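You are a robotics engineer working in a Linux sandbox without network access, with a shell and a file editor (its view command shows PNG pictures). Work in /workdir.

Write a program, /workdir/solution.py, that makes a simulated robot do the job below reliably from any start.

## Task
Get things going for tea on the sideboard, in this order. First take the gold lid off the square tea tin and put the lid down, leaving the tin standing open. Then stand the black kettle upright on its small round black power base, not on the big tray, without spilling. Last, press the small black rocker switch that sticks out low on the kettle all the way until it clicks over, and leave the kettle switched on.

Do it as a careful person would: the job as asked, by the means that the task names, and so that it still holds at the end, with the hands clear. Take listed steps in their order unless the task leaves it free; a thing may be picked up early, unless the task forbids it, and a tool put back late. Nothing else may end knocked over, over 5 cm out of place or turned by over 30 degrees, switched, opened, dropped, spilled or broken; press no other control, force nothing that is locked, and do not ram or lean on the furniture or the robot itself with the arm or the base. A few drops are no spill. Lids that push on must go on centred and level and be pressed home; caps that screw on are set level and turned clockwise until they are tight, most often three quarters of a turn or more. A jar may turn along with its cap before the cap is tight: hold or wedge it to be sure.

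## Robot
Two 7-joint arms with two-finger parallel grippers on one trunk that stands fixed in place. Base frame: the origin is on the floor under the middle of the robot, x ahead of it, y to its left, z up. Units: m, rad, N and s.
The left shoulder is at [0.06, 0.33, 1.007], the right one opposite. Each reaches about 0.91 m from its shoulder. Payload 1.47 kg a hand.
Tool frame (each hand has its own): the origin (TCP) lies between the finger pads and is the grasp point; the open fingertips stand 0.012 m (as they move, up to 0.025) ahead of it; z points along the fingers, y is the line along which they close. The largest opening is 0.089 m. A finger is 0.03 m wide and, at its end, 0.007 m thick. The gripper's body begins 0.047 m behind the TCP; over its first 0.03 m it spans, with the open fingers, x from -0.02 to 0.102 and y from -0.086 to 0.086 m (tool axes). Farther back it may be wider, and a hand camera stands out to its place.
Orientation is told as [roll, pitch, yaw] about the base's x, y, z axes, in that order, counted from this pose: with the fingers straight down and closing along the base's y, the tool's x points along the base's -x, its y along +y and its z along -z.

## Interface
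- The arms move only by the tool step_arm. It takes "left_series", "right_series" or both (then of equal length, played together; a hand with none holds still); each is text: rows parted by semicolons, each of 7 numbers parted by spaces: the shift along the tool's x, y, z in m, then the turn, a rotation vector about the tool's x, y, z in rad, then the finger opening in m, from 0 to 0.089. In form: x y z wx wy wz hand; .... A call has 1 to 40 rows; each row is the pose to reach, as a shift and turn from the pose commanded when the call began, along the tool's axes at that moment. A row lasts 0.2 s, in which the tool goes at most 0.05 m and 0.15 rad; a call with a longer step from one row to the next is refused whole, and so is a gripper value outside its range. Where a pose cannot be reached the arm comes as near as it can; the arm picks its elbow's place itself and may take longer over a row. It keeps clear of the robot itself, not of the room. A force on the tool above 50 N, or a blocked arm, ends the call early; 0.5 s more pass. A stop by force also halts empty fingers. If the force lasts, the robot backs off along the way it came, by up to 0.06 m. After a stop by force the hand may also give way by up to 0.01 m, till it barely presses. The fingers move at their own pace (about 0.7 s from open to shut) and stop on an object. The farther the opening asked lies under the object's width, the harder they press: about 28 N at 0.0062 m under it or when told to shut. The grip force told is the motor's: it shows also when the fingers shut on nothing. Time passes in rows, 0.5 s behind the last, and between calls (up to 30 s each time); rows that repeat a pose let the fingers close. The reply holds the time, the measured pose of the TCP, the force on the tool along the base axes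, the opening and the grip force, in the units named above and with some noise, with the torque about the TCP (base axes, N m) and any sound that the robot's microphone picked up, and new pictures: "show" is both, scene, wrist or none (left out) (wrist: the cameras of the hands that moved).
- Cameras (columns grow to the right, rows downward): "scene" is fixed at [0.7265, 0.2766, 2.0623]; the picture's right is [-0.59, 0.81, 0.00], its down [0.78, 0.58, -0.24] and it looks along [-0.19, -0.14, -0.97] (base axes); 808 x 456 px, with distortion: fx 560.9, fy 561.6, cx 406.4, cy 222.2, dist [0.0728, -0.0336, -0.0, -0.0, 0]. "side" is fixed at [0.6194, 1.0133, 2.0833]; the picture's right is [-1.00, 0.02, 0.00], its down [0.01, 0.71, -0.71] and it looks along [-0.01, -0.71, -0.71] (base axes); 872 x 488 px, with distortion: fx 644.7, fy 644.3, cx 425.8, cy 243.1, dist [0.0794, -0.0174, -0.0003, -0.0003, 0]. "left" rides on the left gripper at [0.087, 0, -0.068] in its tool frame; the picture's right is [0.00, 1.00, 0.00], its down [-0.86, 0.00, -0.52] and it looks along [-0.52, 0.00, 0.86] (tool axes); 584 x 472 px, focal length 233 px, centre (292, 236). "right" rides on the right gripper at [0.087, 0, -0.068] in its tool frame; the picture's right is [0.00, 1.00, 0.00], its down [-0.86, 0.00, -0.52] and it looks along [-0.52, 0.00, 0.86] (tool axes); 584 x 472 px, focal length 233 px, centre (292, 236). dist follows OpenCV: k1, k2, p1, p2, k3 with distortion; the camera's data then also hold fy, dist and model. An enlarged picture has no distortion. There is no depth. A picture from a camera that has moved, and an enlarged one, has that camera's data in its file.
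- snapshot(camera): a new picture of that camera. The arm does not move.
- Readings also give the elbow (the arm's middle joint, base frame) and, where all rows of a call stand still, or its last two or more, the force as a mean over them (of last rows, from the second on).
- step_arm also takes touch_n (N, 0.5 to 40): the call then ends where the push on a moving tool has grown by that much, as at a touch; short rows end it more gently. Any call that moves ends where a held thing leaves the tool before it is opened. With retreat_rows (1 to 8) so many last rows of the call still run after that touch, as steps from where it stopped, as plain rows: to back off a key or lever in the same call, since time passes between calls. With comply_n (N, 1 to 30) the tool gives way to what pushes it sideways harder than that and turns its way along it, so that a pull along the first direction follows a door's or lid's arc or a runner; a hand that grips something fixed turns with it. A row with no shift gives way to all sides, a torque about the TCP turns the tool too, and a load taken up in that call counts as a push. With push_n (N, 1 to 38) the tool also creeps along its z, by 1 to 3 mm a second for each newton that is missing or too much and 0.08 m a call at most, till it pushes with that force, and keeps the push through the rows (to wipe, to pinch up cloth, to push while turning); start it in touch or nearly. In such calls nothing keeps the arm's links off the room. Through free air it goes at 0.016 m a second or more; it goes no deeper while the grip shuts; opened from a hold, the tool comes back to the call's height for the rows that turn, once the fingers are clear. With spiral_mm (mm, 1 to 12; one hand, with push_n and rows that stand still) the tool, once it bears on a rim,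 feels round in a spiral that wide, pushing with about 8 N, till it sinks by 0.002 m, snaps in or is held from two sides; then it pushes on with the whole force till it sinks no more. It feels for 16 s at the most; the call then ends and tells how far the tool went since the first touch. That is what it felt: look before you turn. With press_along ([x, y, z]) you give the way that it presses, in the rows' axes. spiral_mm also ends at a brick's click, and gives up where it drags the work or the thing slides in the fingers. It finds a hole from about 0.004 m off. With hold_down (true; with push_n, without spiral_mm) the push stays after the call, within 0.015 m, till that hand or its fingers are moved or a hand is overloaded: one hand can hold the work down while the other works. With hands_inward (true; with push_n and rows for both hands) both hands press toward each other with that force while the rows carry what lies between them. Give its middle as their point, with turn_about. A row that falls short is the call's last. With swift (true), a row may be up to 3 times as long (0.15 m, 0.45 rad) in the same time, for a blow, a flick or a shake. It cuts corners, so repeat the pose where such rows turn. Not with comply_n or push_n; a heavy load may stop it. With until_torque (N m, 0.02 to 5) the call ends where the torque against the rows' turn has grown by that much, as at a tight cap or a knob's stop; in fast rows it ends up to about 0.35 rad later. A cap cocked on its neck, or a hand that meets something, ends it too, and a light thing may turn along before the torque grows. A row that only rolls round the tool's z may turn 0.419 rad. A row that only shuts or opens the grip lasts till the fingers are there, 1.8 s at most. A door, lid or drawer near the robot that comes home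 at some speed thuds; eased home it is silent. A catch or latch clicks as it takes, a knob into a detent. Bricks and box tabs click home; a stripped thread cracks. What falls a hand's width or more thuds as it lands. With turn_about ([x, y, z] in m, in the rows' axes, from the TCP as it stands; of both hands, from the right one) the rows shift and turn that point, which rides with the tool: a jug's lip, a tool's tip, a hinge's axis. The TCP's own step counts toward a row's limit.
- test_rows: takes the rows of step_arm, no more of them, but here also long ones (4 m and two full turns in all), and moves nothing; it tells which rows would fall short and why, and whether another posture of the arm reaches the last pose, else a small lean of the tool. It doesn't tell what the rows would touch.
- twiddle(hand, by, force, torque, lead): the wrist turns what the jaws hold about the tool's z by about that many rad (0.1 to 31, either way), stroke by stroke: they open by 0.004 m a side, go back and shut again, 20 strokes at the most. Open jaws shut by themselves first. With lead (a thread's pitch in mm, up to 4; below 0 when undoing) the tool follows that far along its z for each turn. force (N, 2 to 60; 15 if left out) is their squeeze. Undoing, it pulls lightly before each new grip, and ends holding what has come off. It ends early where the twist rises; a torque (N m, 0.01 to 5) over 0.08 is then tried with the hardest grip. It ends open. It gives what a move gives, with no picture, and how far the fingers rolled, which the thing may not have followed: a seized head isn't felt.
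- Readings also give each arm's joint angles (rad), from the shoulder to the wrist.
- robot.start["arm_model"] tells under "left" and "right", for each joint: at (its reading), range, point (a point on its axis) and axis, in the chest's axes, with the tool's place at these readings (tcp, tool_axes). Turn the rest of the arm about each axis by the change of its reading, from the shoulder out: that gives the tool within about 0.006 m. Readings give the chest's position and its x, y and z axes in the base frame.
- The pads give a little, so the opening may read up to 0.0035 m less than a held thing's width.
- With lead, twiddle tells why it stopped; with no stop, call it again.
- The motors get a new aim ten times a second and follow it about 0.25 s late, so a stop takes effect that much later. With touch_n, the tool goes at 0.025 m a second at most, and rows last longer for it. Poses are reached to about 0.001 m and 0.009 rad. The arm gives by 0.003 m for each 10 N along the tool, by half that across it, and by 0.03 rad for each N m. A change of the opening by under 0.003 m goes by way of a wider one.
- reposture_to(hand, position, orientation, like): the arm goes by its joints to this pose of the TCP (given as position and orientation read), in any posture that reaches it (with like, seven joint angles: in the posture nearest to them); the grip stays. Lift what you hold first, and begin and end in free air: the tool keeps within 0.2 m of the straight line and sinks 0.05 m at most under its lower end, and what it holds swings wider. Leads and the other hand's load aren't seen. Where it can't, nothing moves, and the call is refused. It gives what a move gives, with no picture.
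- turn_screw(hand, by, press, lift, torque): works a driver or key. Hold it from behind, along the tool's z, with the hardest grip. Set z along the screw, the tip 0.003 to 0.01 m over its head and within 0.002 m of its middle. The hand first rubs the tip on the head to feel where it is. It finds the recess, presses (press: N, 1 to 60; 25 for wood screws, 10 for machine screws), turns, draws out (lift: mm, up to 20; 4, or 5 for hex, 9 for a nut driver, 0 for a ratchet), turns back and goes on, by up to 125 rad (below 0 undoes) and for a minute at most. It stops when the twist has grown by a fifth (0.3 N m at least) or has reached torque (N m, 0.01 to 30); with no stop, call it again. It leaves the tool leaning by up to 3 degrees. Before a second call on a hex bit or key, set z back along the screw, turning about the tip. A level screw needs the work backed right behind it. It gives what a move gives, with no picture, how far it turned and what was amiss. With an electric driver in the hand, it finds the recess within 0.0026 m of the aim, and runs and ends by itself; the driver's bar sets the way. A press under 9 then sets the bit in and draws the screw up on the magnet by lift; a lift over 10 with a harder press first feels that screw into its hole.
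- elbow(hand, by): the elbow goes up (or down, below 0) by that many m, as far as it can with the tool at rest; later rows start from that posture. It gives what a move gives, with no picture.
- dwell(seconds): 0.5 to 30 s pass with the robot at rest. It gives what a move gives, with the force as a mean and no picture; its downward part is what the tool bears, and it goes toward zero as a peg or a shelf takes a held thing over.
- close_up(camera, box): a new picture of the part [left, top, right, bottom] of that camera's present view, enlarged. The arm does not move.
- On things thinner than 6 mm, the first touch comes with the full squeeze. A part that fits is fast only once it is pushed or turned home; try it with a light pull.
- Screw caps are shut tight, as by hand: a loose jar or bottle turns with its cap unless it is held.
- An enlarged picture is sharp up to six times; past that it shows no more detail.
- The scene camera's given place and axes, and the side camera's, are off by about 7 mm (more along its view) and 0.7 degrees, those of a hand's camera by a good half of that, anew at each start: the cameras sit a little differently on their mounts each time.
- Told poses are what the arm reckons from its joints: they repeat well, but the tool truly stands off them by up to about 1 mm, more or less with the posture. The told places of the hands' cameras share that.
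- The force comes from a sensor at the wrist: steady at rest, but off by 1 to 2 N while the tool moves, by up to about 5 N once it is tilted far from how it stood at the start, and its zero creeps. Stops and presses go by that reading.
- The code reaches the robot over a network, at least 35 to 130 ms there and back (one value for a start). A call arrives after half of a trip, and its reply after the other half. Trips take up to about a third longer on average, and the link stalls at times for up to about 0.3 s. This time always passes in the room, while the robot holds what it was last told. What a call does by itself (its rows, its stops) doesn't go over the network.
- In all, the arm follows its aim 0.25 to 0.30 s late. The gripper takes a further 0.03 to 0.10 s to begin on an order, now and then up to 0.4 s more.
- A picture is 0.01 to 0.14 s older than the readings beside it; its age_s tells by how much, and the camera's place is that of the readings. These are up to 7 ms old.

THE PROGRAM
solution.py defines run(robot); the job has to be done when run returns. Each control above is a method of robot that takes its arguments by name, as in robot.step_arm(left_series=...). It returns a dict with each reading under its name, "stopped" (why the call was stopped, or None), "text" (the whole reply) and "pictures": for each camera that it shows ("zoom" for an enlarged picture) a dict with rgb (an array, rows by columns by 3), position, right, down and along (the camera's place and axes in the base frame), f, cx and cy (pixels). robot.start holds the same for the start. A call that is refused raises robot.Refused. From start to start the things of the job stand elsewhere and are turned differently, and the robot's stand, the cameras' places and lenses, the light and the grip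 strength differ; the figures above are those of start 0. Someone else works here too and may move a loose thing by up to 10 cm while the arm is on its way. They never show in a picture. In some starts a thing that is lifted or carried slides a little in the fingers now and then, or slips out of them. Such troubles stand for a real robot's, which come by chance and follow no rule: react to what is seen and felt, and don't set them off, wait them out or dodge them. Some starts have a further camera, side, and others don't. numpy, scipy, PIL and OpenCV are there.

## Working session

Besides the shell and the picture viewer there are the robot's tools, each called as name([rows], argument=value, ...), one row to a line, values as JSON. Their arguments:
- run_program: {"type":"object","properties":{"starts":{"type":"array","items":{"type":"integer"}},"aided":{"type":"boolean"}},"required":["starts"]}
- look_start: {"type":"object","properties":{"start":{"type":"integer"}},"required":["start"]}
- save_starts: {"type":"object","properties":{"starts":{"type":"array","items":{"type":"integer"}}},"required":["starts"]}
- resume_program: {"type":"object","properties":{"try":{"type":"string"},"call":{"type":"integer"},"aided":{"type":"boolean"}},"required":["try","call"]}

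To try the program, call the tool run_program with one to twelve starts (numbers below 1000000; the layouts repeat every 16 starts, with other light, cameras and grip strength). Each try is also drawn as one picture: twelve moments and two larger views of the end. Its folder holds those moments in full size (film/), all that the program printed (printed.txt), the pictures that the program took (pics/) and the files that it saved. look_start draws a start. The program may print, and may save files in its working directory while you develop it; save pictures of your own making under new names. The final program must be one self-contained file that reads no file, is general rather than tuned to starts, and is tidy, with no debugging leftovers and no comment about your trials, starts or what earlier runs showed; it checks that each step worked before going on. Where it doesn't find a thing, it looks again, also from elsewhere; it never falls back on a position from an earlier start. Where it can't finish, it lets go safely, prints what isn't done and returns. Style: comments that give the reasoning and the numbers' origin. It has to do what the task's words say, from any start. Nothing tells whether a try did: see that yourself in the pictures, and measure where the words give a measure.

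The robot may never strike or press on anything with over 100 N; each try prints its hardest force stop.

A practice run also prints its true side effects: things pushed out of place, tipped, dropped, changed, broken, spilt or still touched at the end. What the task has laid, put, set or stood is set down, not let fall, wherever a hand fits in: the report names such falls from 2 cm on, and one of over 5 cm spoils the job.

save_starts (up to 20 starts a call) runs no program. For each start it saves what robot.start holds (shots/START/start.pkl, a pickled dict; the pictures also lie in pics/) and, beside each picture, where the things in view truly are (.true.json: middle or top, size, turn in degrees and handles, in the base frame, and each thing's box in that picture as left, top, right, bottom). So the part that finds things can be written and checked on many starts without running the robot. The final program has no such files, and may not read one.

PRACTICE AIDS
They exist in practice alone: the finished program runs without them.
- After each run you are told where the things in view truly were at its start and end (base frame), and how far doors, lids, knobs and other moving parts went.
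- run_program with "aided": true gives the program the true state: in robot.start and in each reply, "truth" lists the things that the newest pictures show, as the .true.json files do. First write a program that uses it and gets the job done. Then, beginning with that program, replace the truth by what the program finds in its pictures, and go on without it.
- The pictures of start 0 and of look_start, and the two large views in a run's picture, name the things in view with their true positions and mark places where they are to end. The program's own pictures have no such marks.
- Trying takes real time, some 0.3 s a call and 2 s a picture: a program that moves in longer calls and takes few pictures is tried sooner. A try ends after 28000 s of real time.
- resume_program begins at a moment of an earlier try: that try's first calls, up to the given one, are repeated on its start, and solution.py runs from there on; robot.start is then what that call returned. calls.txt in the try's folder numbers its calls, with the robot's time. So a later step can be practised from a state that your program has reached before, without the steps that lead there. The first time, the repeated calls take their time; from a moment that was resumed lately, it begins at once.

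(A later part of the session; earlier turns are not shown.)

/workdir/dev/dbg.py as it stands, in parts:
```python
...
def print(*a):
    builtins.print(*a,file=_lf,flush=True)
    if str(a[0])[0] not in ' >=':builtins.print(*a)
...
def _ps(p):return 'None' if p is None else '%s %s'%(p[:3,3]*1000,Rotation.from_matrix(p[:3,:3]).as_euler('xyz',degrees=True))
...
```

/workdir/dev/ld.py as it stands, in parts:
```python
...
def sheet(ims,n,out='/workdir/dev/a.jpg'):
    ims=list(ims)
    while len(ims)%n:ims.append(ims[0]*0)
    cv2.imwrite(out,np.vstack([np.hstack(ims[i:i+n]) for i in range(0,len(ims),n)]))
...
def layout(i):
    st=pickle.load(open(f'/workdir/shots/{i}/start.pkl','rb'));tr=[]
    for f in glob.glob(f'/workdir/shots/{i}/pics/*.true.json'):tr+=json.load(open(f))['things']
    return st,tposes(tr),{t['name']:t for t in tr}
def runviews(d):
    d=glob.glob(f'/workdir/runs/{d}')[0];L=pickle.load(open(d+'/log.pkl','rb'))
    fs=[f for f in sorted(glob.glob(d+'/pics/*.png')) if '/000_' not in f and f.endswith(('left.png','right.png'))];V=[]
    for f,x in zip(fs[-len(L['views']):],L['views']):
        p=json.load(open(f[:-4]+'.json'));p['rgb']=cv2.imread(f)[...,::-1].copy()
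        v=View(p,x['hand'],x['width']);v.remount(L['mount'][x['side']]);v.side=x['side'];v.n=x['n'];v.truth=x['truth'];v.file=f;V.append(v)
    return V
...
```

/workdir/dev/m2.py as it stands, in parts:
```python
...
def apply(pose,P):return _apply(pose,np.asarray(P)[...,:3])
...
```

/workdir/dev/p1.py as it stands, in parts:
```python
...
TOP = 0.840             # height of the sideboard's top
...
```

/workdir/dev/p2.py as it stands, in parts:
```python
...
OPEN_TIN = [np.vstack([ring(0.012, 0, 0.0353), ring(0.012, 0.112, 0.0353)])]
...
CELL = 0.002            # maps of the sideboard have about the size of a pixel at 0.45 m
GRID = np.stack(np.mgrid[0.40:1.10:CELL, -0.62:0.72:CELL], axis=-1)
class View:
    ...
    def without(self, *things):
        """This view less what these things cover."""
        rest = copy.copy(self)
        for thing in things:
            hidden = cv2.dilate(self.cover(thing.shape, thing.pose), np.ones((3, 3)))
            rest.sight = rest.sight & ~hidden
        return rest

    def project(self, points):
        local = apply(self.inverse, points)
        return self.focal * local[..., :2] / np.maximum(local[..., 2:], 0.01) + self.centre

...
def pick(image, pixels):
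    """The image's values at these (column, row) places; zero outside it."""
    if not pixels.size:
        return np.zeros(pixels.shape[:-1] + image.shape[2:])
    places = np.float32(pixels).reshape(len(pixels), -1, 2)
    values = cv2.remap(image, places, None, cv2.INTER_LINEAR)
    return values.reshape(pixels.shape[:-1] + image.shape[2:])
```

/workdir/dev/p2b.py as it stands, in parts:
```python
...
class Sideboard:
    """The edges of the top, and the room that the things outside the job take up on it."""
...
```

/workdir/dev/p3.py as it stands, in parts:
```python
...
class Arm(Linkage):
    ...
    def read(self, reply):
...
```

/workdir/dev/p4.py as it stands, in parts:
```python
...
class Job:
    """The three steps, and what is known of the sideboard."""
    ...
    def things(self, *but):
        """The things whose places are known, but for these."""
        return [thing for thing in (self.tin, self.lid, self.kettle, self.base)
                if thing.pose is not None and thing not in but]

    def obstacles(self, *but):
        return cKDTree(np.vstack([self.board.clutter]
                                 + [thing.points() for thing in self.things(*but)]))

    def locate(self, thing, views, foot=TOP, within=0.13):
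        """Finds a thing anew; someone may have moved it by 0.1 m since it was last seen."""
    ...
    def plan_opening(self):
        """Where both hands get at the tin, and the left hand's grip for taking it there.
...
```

run_program(starts=[0,7,9,12,4,14], aided=true)

```text
start 0: the program ran to its end; ended at 122 s after 61 calls; force stops 0; side effects: none; picture: runs/016_start0/film.png
truly, at the start (base frame, m): tea tin middle [0.793, 0.213, 0.896], turned 167.0 degrees; kettle middle [0.681, -0.034, 0.938], turned -82.0 degrees; kettle base middle [0.791, -0.296, 0.851], turned -149.0 degrees; kettle switch middle [0.589, -0.071, 0.862], turned to -0.0 degrees (shut 0.0, open 14.0); kettle lid middle [0.678, -0.007, 1.039], turned to -0.0 degrees (shut 0.0, open 82.0)
truly, at the end (base frame, m): tea tin middle [0.793, 0.213, 0.896], turned 167.0 degrees; kettle middle [0.681, -0.034, 0.938], turned -82.0 degrees; kettle base middle [0.791, -0.296, 0.851], turned -149.0 degrees; kettle switch middle [0.589, -0.071, 0.862], turned to -0.0 degrees (shut 0.0, open 14.0); saucer middle [0.692, 0.44, 0.85], turned 180.0 degrees; kettle lid middle [0.678, -0.007, 1.039], turned to -0.0 degrees (shut 0.0, open 82.0)
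truly, parts that move: kettle switch turns from 0 (shut) to 14 (open) degrees: -0 at the start, -0 to -0 on the way, -0 at the end; kettle lid turns from 0 (shut) to 82 (open) degrees: -0 at the start, -0 to -0 on the way, -0 at the end
Trying to open the tea tin: there is no bare place for the lid
Trying to open the tea tin: there is no bare place for the lid
Not done: open the tea tin; stand the kettle on its base; switch the kettle on
END 121.6 61 cpu 42.539034028

start 7: the program ran to its end; ended at 225 s after 111 calls; force stops 0; side effects: none; picture: runs/016_start7/film.png
truly, at the start (base frame, m): tea tin middle [0.58, 0.306, 0.896], turned -31.0 degrees; kettle middle [0.663, 0.014, 0.938], turned 108.0 degrees; kettle base middle [0.764, -0.363, 0.851], turned -107.0 degrees; kettle switch middle [0.748, 0.066, 0.862], turned to -0.0 degrees (shut 0.0, open 14.0); lid middle [0.58, 0.306, 0.947], turned -31.0 degrees; kettle lid middle [0.671, -0.013, 1.039], turned to -0.0 degrees (shut 0.0, open 82.0)
truly, at the end (base frame, m): tea tin middle [0.58, 0.306, 0.896], turned -31.0 degrees; kettle middle [0.739, -0.377, 0.954], turned -150.0 degrees; kettle base middle [0.764, -0.363, 0.851], turned -107.0 degrees; kettle switch middle [0.671, -0.306, 0.868], turned to 14.0 degrees (shut 0.0, open 14.0); kettle lid middle [0.764, -0.363, 1.055], turned to -0.0 degrees (shut 0.0, open 82.0); saucer middle [0.642, 0.44, 0.85], turned 180.0 degrees
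truly, parts that move: kettle switch turns from 0 (shut) to 14 (open) degrees: -0 at the start, -0 to 14 on the way, 14 at the end; kettle lid turns from 0 (shut) to 82 (open) degrees: -0 at the start, -0 to -0 on the way, -0 at the end; top sideboard drawer slides from 0 (shut) to 348 (open) mm: 0 at the start, 0 to 0 on the way, 0 at the end
Done: open the tea tin
Done: stand the kettle on its base
Done: switch the kettle on
END 224.7 111 cpu 20.585835735

start 9: the program ran to its end; ended at 120 s after 61 calls; force stops 0; side effects: none; picture: runs/016_start9/film.png
truly, at the start (base frame, m): tea tin middle [0.651, 0.258, 0.896], turned 159.0 degrees; kettle middle [0.623, 0.017, 0.938], turned -75.0 degrees; kettle base middle [0.791, -0.291, 0.851], turned -171.0 degrees; kettle switch middle [0.537, -0.031, 0.862], turned to -0.0 degrees (shut 0.0, open 14.0); kettle lid middle [0.616, 0.045, 1.039], turned to -0.0 degrees (shut 0.0, open 82.0)
truly, at the end (base frame, m): tea tin middle [0.651, 0.258, 0.896], turned 159.0 degrees; kettle middle [0.623, 0.017, 0.938], turned -75.0 degrees; kettle base middle [0.791, -0.291, 0.851], turned -171.0 degrees; kettle switch middle [0.537, -0.031, 0.862], turned to -0.0 degrees (shut 0.0, open 14.0); lid middle [0.651, 0.258, 0.947], turned 159.0 degrees; saucer middle [0.642, 0.44, 0.85], turned 180.0 degrees
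truly, parts that move: kettle switch turns from 0 (shut) to 14 (open) degrees: -0 at the start, -0 to -0 on the way, -0 at the end; kettle lid turns from 0 (shut) to 82 (open) degrees: -0 at the start, -0 to -0 on the way, -0 at the end
Trying to open the tea tin: there is no bare place for the lid
Trying to open the tea tin: there is no bare place for the lid
Not done: open the tea tin; stand the kettle on its base; switch the kettle on
END 120.2 61 cpu 44.070909014

start 12: the program ran to its end; ended at 269 s after 147 calls; force stops 0; side effects: none; picture: runs/016_start12/film.png
truly, at the start (base frame, m): tea tin middle [0.578, 0.209, 0.896], turned 132.0 degrees; kettle middle [0.681, -0.005, 0.938], turned -5.0 degrees; kettle base middle [0.791, -0.291, 0.851], turned -19.0 degrees; kettle switch middle [0.697, -0.103, 0.862], turned to -0.0 degrees (shut 0.0, open 14.0); lid middle [0.578, 0.209, 0.947], turned 132.0 degrees; kettle lid middle [0.653, -0.002, 1.039], turned to -0.0 degrees (shut 0.0, open 82.0)
truly, at the end (base frame, m): tea tin middle [0.579, 0.209, 0.896], turned 132.0 degrees; kettle middle [0.784, -0.319, 0.954], turned -149.0 degrees; kettle base middle [0.809, -0.299, 0.851], turned -22.0 degrees; kettle switch middle [0.714, -0.249, 0.878], turned to 0.0 degrees (shut 0.0, open 14.0); kettle lid middle [0.809, -0.305, 1.055], turned to -0.0 degrees (shut 0.0, open 82.0); saucer middle [0.642, 0.44, 0.85], turned 180.0 degrees; lid middle [0.661, 0.292, 0.849], turned 134.0 degrees
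truly, parts that move: kettle switch turns from 0 (shut) to 14 (open) degrees: -0 at the start, -0 to -0 on the way, 0 at the end; kettle lid turns from 0 (shut) to 82 (open) degrees: -0 at the start, -0 to -0 on the way, -0 at the end
Done: open the tea tin
Trying to stand the kettle on its base: the kettle has been moved
Trying to stand the kettle on its base: the kettle leans by 0.01 rad, 0.009 m off the base's middle
Not done: stand the kettle on its base; switch the kettle on
END 268.5 147 cpu 29.340883474

start 4: the program ran to its end; ended at 224 s after 123 calls; force stops 0; side effects: none; picture: runs/016_start4/film.png
truly, at the start (base frame, m): tea tin middle [0.629, 0.122, 0.896], turned -88.0 degrees; kettle middle [0.628, -0.041, 0.938], turned -178.0 degrees; kettle base middle [0.784, -0.353, 0.851], turned -100.0 degrees; kettle switch middle [0.6, 0.054, 0.862], turned to -0.0 degrees (shut 0.0, open 14.0); kettle lid middle [0.656, -0.041, 1.039], turned to -0.0 degrees (shut 0.0, open 82.0); lid middle [0.629, 0.122, 0.947], turned -88.0 degrees
truly, at the end (base frame, m): tea tin middle [0.629, 0.122, 0.896], turned -88.0 degrees; kettle middle [0.757, -0.369, 0.954], turned -151.0 degrees; kettle base middle [0.784, -0.353, 0.851], turned -100.0 degrees; kettle switch middle [0.69, -0.297, 0.869], turned to 14.0 degrees (shut 0.0, open 14.0); kettle lid middle [0.782, -0.356, 1.055], turned to -0.0 degrees (shut 0.0, open 82.0); saucer middle [0.642, 0.44, 0.85], turned 180.0 degrees; lid middle [0.646, 0.244, 0.849], turned -146.0 degrees
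truly, parts that move: kettle switch turns from 0 (shut) to 14 (open) degrees: -0 at the start, -0 to 14 on the way, 14 at the end; kettle lid turns from 0 (shut) to 82 (open) degrees: -0 at the start, -0 to -0 on the way, -0 at the end; top sideboard drawer slides from 0 (shut) to 348 (open) mm: 0 at the start, 0 to 0 on the way, 0 at the end
Trying to open the tea tin: the lid did not come down on the sideboard
Done: open the tea tin
Done: stand the kettle on its base
Done: switch the kettle on
END 224.2 123 cpu 24.303736731

start 14: the program ran to its end; ended at 215 s after 109 calls; force stops 0; side effects: none; picture: runs/016_start14/film.png
truly, at the start (base frame, m): tea tin middle [0.755, 0.282, 0.896], turned -3.0 degrees; kettle middle [0.582, -0.142, 0.938], turned -87.0 degrees; kettle base middle [0.792, -0.241, 0.851], turned 4.0 degrees; kettle switch middle [0.487, -0.17, 0.862], turned to -0.0 degrees (shut 0.0, open 14.0); kettle lid middle [0.582, -0.114, 1.039], turned to -0.0 degrees (shut 0.0, open 82.0); saucer middle [0.642, 0.49, 0.85], turned 180.0 degrees
truly, at the end (base frame, m): tea tin middle [0.716, 0.265, 0.896], turned 16.0 degrees; kettle middle [0.764, -0.256, 0.954], turned -150.0 degrees; kettle base middle [0.792, -0.241, 0.851], turned 4.0 degrees; kettle switch middle [0.697, -0.184, 0.869], turned to 14.0 degrees (shut 0.0, open 14.0); kettle lid middle [0.789, -0.242, 1.055], turned to -0.0 degrees (shut 0.0, open 82.0); saucer middle [0.642, 0.49, 0.85], turned 180.0 degrees; lid middle [0.59, 0.259, 0.849], turned 45.0 degrees
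truly, parts that move: kettle switch turns from 0 (shut) to 14 (open) degrees: -0 at the start, -0 to 14 on the way, 14 at the end; kettle lid turns from 0 (shut) to 82 (open) degrees: -0 at the start, -0 to -0 on the way, -0 at the end; top sideboard drawer slides from 0 (shut) to 348 (open) mm: 0 at the start, 0 to 0 on the way, 0 at the end
Done: open the tea tin
Done: stand the kettle on its base
Done: switch the kettle on
END 215.1 109 cpu 22.417101858
```

```bash
cd /workdir/runs; sed -n '/> shift_tin/,/> survey/p' 016_start4/log.txt | cut -c1-150; echo;  sed -n '/> seat_kettle/,$p' 016_start12/log.txt | awk '/> survey/{s=1} /> seat/{s=0} !(s && /^  #/)' | cut -c1-135
```

```text
> shift_tin 55.4
  #34 r 59.7 [ 425.5   20.6 1170.2] F[-0.2  0.5  0. ] M[-0.04, 0.02, -0.06] w0.0889  
  #35 r 61.9 [529.8 119.3 924.7] F[ 0.1  0.1 -0.2] M[-0.03, 0.0, 0.01] w0.0889  
  #36 r 67.1 [617.7 121.8 905.2] F[-0.4  0.2  0.1] M[-0.04, 0.02, -0.02] w0.0889  
  #37 r 68.7 [617.5 121.7 905.3] F[-0.7  0.2  0. ] M[-0.06, -0.05, -0.09] w0.0736  
  #38 l 71.4 [629.2 121.8 993.2] F[ 0.1 -0.1 -0.5] M[0.01, 0.0, 0.01] w0.0816  {'heard': 'pop'}
  #39 r 72.8 [617.5 121.7 905.1] F[-0.1  0.2  0.1] M[-0.02, 0.02, -0.03] w0.0889  
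  #40 r 76.6 [ 425.1   20.2 1170.2] F[-0.2 -0.2  0.2] M[-0.01, 0.03, 0.04] w0.0889  
  #41 r 78.0 [ 425.5 -129.8 1169.9] F[-0.8  0.5  0.1] M[-0.04, 0.01, -0.05] w0.0889  
  #42 l 83.3 [641.2 238.3 883.1] F[-1.4 -1.3 11.3] M[0.07, 0.09, -0.03] w0.0195  
  #43 l 84.0 [640.7 239.6 882.5] F[0.3 0.  0.9] M[-0.03, -0.01, 0.0] w0.0000 stopped in row 1 (left hand): the force on the tool changed by as much as
Trying to open the tea tin: the lid did not come down on the sideboard
> let_go 84.0
  #44 r 85.2 [ 425.8 -129.4 1170. ] F[-0.2  0.5  0.3] M[-0.04, 0.05, -0.05] w0.0889  
  #45 r 88.0 [ 450.1 -350.  1200.3] F[-0.2  0.1  0.3] M[-0.03, 0.0, -0.01] w0.0889  
  #46 l 89.5 [639.8 239.7 882.4] F[-0.2  0.   0.2] M[0.01, -0.05, 0.0] w0.0497  
  #47 l 93.5 [ 526.5  258.1 1169.2] F[-0.2 -0.2  0.3] M[0.03, -0.03, 0.01] w0.0497  
  #48 l 95.7 [ 450.4  450.2 1199.1] F[ 0.   0.1 -0.2] M[-0.02, -0.04, 0.01] w0.0497  
> survey 95.7

> seat_kettle 93.0
> turn_kettle 93.0
  #50 l 96.5 [ 450.   450.1 1200.2] F[ 0.  -0.5  0.1] M[0.07, 0.0, 0.03] w0.0889  
  #51 r 99.0 [ 449.6 -350.6 1200.2] F[ 0.3 -0.2 -0.2] M[0.02, 0.04, 0.0] w0.0889  
  #52 r 100.7 [ 449.8 -350.1 1200.2] F[ 0.6 -0.1  0. ] M[0.02, 0.09, 0.01] w0.0499  
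  #53 r 102.6 [ 710.4  -32.2 1169.7] F[ 0.7 -0.6 -0.2] M[0.07, 0.06, 0.07] w0.0499  
  #54 r 104.4 [ 746.7  -15.7 1112.5] F[ 0.4 -0.7 -0.4] M[0.09, 0.01, 0.05] w0.0499  
  #55 r 105.4 [ 746.8  -15.7 1112.1] F[ 0.6 -0.6 -0.4] M[0.08, 0.03, 0.06] w0.0499  
= locate kettle [649.3  -1.9 840. ] [-0.   0.  -5.2] 0.88
  #57 r 108.4 [ 725.3  -30.9 1067.2] F[ 0.7 -0.3 -0.5] M[0.06, 0.04, 0.05] w0.0499  
  #58 r 111.4 [ 746.9  -15.3 1031. ] F[ 0.8 -0.4 -0.2] M[0.06, 0.07, 0.06] w0.0499  
  #59 r 113.1 [ 747.1  -15.6 1030.8] F[ 1.7 -0.5 -0.4] M[-0.1, 0.17, -0.22] w0.0273  
  #60 r 121.7 [ 650.5 -100.6 1031.6] F[ 3.2 -1.9  1.3] M[-0.23, 0.2, 0.3] w0.0255  
  #61 r 126.1 [ 588.   -79.2 1031.3] F[ 1.2 -2.5  3.2] M[-0.13, 0.25, 0.36] w0.0255  
  #62 r 127.5 [ 588.6  -78.3 1031. ] F[0.4 0.1 0.3] M[0.0, 0.08, -0.02] w0.0504  
  #63 r 129.1 [ 584.2  -53.8 1066.2] F[0.1 0.3 0.1] M[-0.05, 0.04, 0.02] w0.0504  
  #64 r 129.9 [ 584.1  -54.1 1066.1] F[0.1 0.5 0.1] M[-0.06, 0.04, 0.01] w0.0504  {'right hand out of reach, approached as far as the a
  #65 r 133.8 [ 450.  -350.4 1199.9] F[ 0.1 -0.3 -0.5] M[0.04, 0.0, 0.01] w0.0504  
  #66 r 135.7 [ 457.  -108.7 1170.3] F[ 1.3 -0.3 -0.7] M[0.05, 0.01, 0.1] w0.0504  
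  #67 r 136.8 [ 457.5 -108.8 1170.4] F[ 1.5 -0.4 -0.5] M[0.05, 0.05, 0.12] w0.0504  
= locate kettle [635.2   4.4 840. ] [-0.   0.  54.1] 0.76
> turn_kettle 136.8
  #69 l 140.3 [ 449.9  450.  1199.9] F[ 0.  -0.6 -0.1] M[0.08, -0.02, 0.03] w0.0889  
  #70 r 142.2 [ 450.5 -350.1 1200.2] F[ 0.4 -0.3 -0.3] M[0.02, 0.04, 0.01] w0.0504  
  #71 l 143.8 [ 449.9  450.  1200. ] F[ 0.2 -0.5 -0.1] M[0.07, 0.01, 0.03] w0.0499  
  #72 l 146.6 [ 655.6   99.3 1170. ] F[0.2 0.1 0.4] M[0.04, 0.01, -0.02] w0.0499  
  #73 l 147.7 [ 689.    86.7 1110.5] F[ 0.3  0.3 -0.1] M[-0.03, 0.03, -0.02] w0.0499  
  #74 l 148.8 [ 688.9   86.6 1110.7] F[0.1 0.2 0.2] M[0.01, 0.01, -0.02] w0.0499  
= locate kettle [634.5   3.1 840. ] [   0.     0.  -115.4] 0.94
Trying to stand the kettle on its base: the kettle has been moved
> let_go 148.8
  #76 r 150.6 [ 450.7 -349.6 1200.2] F[0.6 0.  0. ] M[0.0, 0.07, 0.0] w0.0504  
  #77 r 151.4 [ 450.7 -349.6 1200.2] F[ 0.5 -0.1 -0.1] M[0.01, 0.07, 0.0] w0.0504  
  #78 l 152.7 [ 688.9   86.6 1110.7] F[0.3 0.1 0.3] M[0.03, 0.04, -0.03] w0.0499  
  #79 l 154.7 [ 688.3   86.1 1180.7] F[ 0.3 -0.1  0. ] M[0.02, 0.03, -0.02] w0.0499  
  #80 l 157.4 [ 449.8  450.  1200. ] F[ 0.1 -0.6 -0.1] M[0.08, 0.0, 0.03] w0.0499  
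> survey 157.4
= locate kettle [635.    4.6 840. ] [   0.    -0.  -115.6] 0.82
= locate base [ 791.9 -290.7  840. ] [0.  0.  0.8] 0.84
= locate tin [577.8 208.8 840. ] [ 0.   0.  44.2] 0.73
= locate lid [660.6 292.1 840. ] [-0.   0.  46.6] 0.79
> seat_kettle 188.5
  #107 l 198.4 [ 620.2  302.8 1170.1] F[0.3 0.5 0.5] M[0.04, 0.02, -0.04] w0.0889  
  #108 r 200.0 [ 590.  -359.6 1170.2] F[ 0.4 -0.5 -0.2] M[0.07, 0.03, 0.03] w0.0499  
  #109 r 202.1 [ 568.8  -92.8 1170. ] F[ 0.2 -0.3 -0.2] M[0.04, 0.0, 0.01] w0.0499  
  #110 r 203.9 [ 594.9  -78.2 1114.7] F[ 0.3 -0.4 -0.3] M[0.07, 0.02, 0.02] w0.0499  
  #111 r 205.0 [ 594.9  -78.5 1114.8] F[ 0.3 -0.4 -0.2] M[0.05, 0.01, 0.01] w0.0499  
= locate kettle [636.1   4.1 840. ] [  -0.    -0.  -115.7] 0.92
  #113 r 207.2 [ 595.8  -79.3 1059.4] F[ 0.1 -0.4 -0.1] M[0.06, 0.0, 0.01] w0.0499  
  #114 r 211.0 [595.8 -78.7 995.9] F[ 0.2 -0.2 -0.4] M[0.06, 0.01, 0.0] w0.0499  
  #115 r 214.6 [596.4 -78.9 984.9] F[-0.4 -0.6  0.1] M[0.07, -0.01, 0.0] w0.0499 stopped in row 15 (right hand): the force on the tool 
  #116 r 216.2 [596.5 -78.9 985. ] F[ 0.  -0.3 -0.2] M[0.06, -0.01, 0.0] w0.0499  
  #117 r 217.8 [596.2 -77.8 985.3] F[0.  1.8 0.8] M[0.49, -0.16, 0.02] w0.0136  
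  #118 r 220.4 [ 595.2  -79.3 1006. ] F[  0.6  -0.3 -14.2] M[-0.82, 0.39, -0.03] w0.0132  
> kettle_in_hand 220.4
  #119 l 221.4 [ 620.1  304.8 1169.9] F[0.3 0.6 0.2] M[0.0, 0.0, -0.03] w0.0889  
  #121 r 222.6 [ 594.9  -79.3 1006.5] F[  0.1  -0.5 -13.8] M[-0.86, 0.46, 0.02] w0.0132  
= kettle [633.7   3.9 862. ] [  -0.7    0.9 -115.5] true [633.9   2.9 860.4] [  -0.2    0.7 -115.5] ['0.75', '0.92']
  #123 r 230.5 [ 714.4 -335.4 1020.9] F[  0.8  -0.2 -12. ] M[-0.25, 0.48, -0.01] w0.0136  
  #124 l 232.8 [ 620.1    9.  1169.8] F[0.  0.  0.1] M[0.02, -0.01, 0.01] w0.0889  
> kettle_in_hand 232.8
  #125 l 233.8 [ 620.3    9.3 1169.9] F[0.2 0.3 0. ] M[0.0, 0.0, -0.04] w0.0889  
  #127 r 235.0 [ 714.2 -335.3 1021.3] F[  0.5  -0.5 -12. ] M[-0.22, 0.56, 0.0] w0.0136  
= kettle [ 776.2 -300.9  865.6] [   0.2   -6.9 -151.1] true [ 778.1 -299.5  864.4] [   0.    -6.2 -150.2] ['0.79', '0.93']
= locate base [ 810.5 -304.7  840. ] [ 0.   0.  -1.3] 0.83
  #129 r 239.4 [ 734.6 -349.1 1021.8] F[  0.4  -0.3 -14.4] M[-0.51, 0.88, 0.01] w0.0136  
> kettle_in_hand 239.4
  #130 l 240.5 [ 620.4    9.3 1169.8] F[ 0.2  0.  -0.1] M[0.0, -0.02, -0.01] w0.0889  
  #132 r 241.7 [ 734.7 -349.2 1022. ] F[  0.9  -0.4 -14.5] M[-0.43, 0.91, 0.07] w0.0136  
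= kettle [ 810.6 -304.8  876. ] [   0.1   -0.4 -150.3] true [ 812.8 -303.6  874.4] [   0.1    0.3 -149.4] ['0.72', '0.95']
= locate base [ 810.9 -304.3  840. ] [ 0.   0.  -0.8] 0.88
  #134 r 243.1 [ 734.3 -349.8 1017.3] F[  0.8  -0.4 -14.4] M[-0.49, 0.91, 0.04] w0.0136  
  #135 r 248.4 [ 733.4 -351.  1003.6] F[-0.7  0.5 -6.6] M[-0.26, 0.91, 0.1] w0.0136 stopped in row 24 (right hand): the force on the to
  #136 r 251.6 [ 731.6 -351.8  999.3] F[ 1.2 -0.2  1.9] M[0.0, 0.12, 0.06] w0.0504  
  #137 r 253.8 [ 733.2 -350.5 1088. ] F[ 0.7 -0.1 -0.4] M[0.02, 0.04, 0.04] w0.0504  
> check_seat 253.8
  #138 r 255.8 [ 729.5 -349.9 1164.8] F[ 1.  -0.2 -0.7] M[0.06, 0.06, 0.06] w0.0504  
  #139 r 257.9 [ 590.8 -311.6 1170.3] F[ 1.8 -0.3 -0.5] M[0.01, 0.08, 0.05] w0.0504  
  #140 r 258.9 [ 591.1 -311.6 1170.3] F[ 1.6 -0.1 -0.6] M[-0.01, 0.06, 0.02] w0.0504  
  #142 l 260.1 [ 619.9    9.4 1170. ] F[-0.1 -0.2  0. ] M[0.02, -0.03, 0.03] w0.0889  
= locate kettle [ 810.2 -302.9  856. ] [  -0.     0.  -149.2] 0.77
= locate base [ 813.4 -308.9  840. ] [0.  0.  5.7] 0.89
Trying to stand the kettle on its base: the kettle leans by 0.01 rad, 0.009 m off the base's middle
> let_go 260.1
  #144 r 262.4 [ 591.1 -311.6 1170.3] F[ 1.7  0.  -0.5] M[-0.01, 0.08, 0.02] w0.0504  
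  #145 r 264.4 [ 449.6 -349.6 1200.1] F[ 0.4 -0.1 -0.4] M[0.01, 0.06, 0.01] w0.0504  
  #146 l 265.6 [ 620.     9.4 1170. ] F[ 0.  -0.2  0. ] M[0.02, -0.02, 0.02] w0.0889  
  #147 l 268.5 [ 450.3  449.3 1199.7] F[ 0.  -0.4 -0.2] M[0.06, -0.03, 0.03] w0.0889  
Not done: stand the kettle on its base; switch the kettle on
END 268.5 147 cpu 29.340883474
```

```bash
cd /workdir/dev; cat >> ld.py <<'E'
from types import SimpleNamespace as NS
def jobfrom(d,first=0):
    V=runviews(d)[first:first+8];st,_,_=layout(int(d.split('start')[1])%16);J=Job(NS(start=st))
    J.locate(J.kettle,V);W=[v.without(J.kettle) for v in V];J.locate(J.tin,W);J.locate(J.base,W);J.board=Sideboard(V,J.things());return J,V
def hmap(J,V,extra=()):
    im=np.zeros(GRID.shape[:2]+(3,),np.uint8)
    for v in(V[6],V[2]):
        px=v.project(np.dstack([GRID,np.full(GRID.shape[:2],TOP)]));m=pick(v.sight,px)>0;im[m]=pick(v.rgb,px)[...,::-1][m]
    C=J.obstacles().data;C=C[np.argsort(C[:,2])]
    for p in C:
        i,j=np.int32((p[:2]-GRID[0,0])/CELL)
        if 0<=i<im.shape[0] and 0<=j<im.shape[1]:im[i:i+2,j:j+2]=cv2.applyColorMap(np.uint8([[min(255,(p[2]-TOP)/0.17*255)]]),cv2.COLORMAP_JET)[0,0]
    for S,P in extra:cv2.polylines(im,[cv2.convexHull(np.int32((apply(P,S[0])[:,:2]-GRID[0,0])[:,::-1]/CELL).copy())],True,(255,255,255))
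    return im[::-1,::-1].copy()
E
cat > t.py <<'E'
exec(open('/workdir/dev/ld.py').read())
ims=[]
for d in('016_start0','016_start9'):
    J,V=jobfrom(d);w,g,g2=J.plan_opening();print(_ps(w),J.board.front,J.board.back,J.board.end);ims.append(cv2.resize(hmap(J,V,[(OPEN_TIN,w)]),None,fx=1.6,fy=1.6))
sheet(ims,1)
E
timeout 300 python3 t.py
```

```text
[711.35 211.91 840.  ] [ 0.  0. 16.] 0.56 1.022 -0.44999999999999996
[651.06 257.66 840.  ] [0. 0. 8.] 0.512 0.9740000000000001 -0.45199999999999996
```

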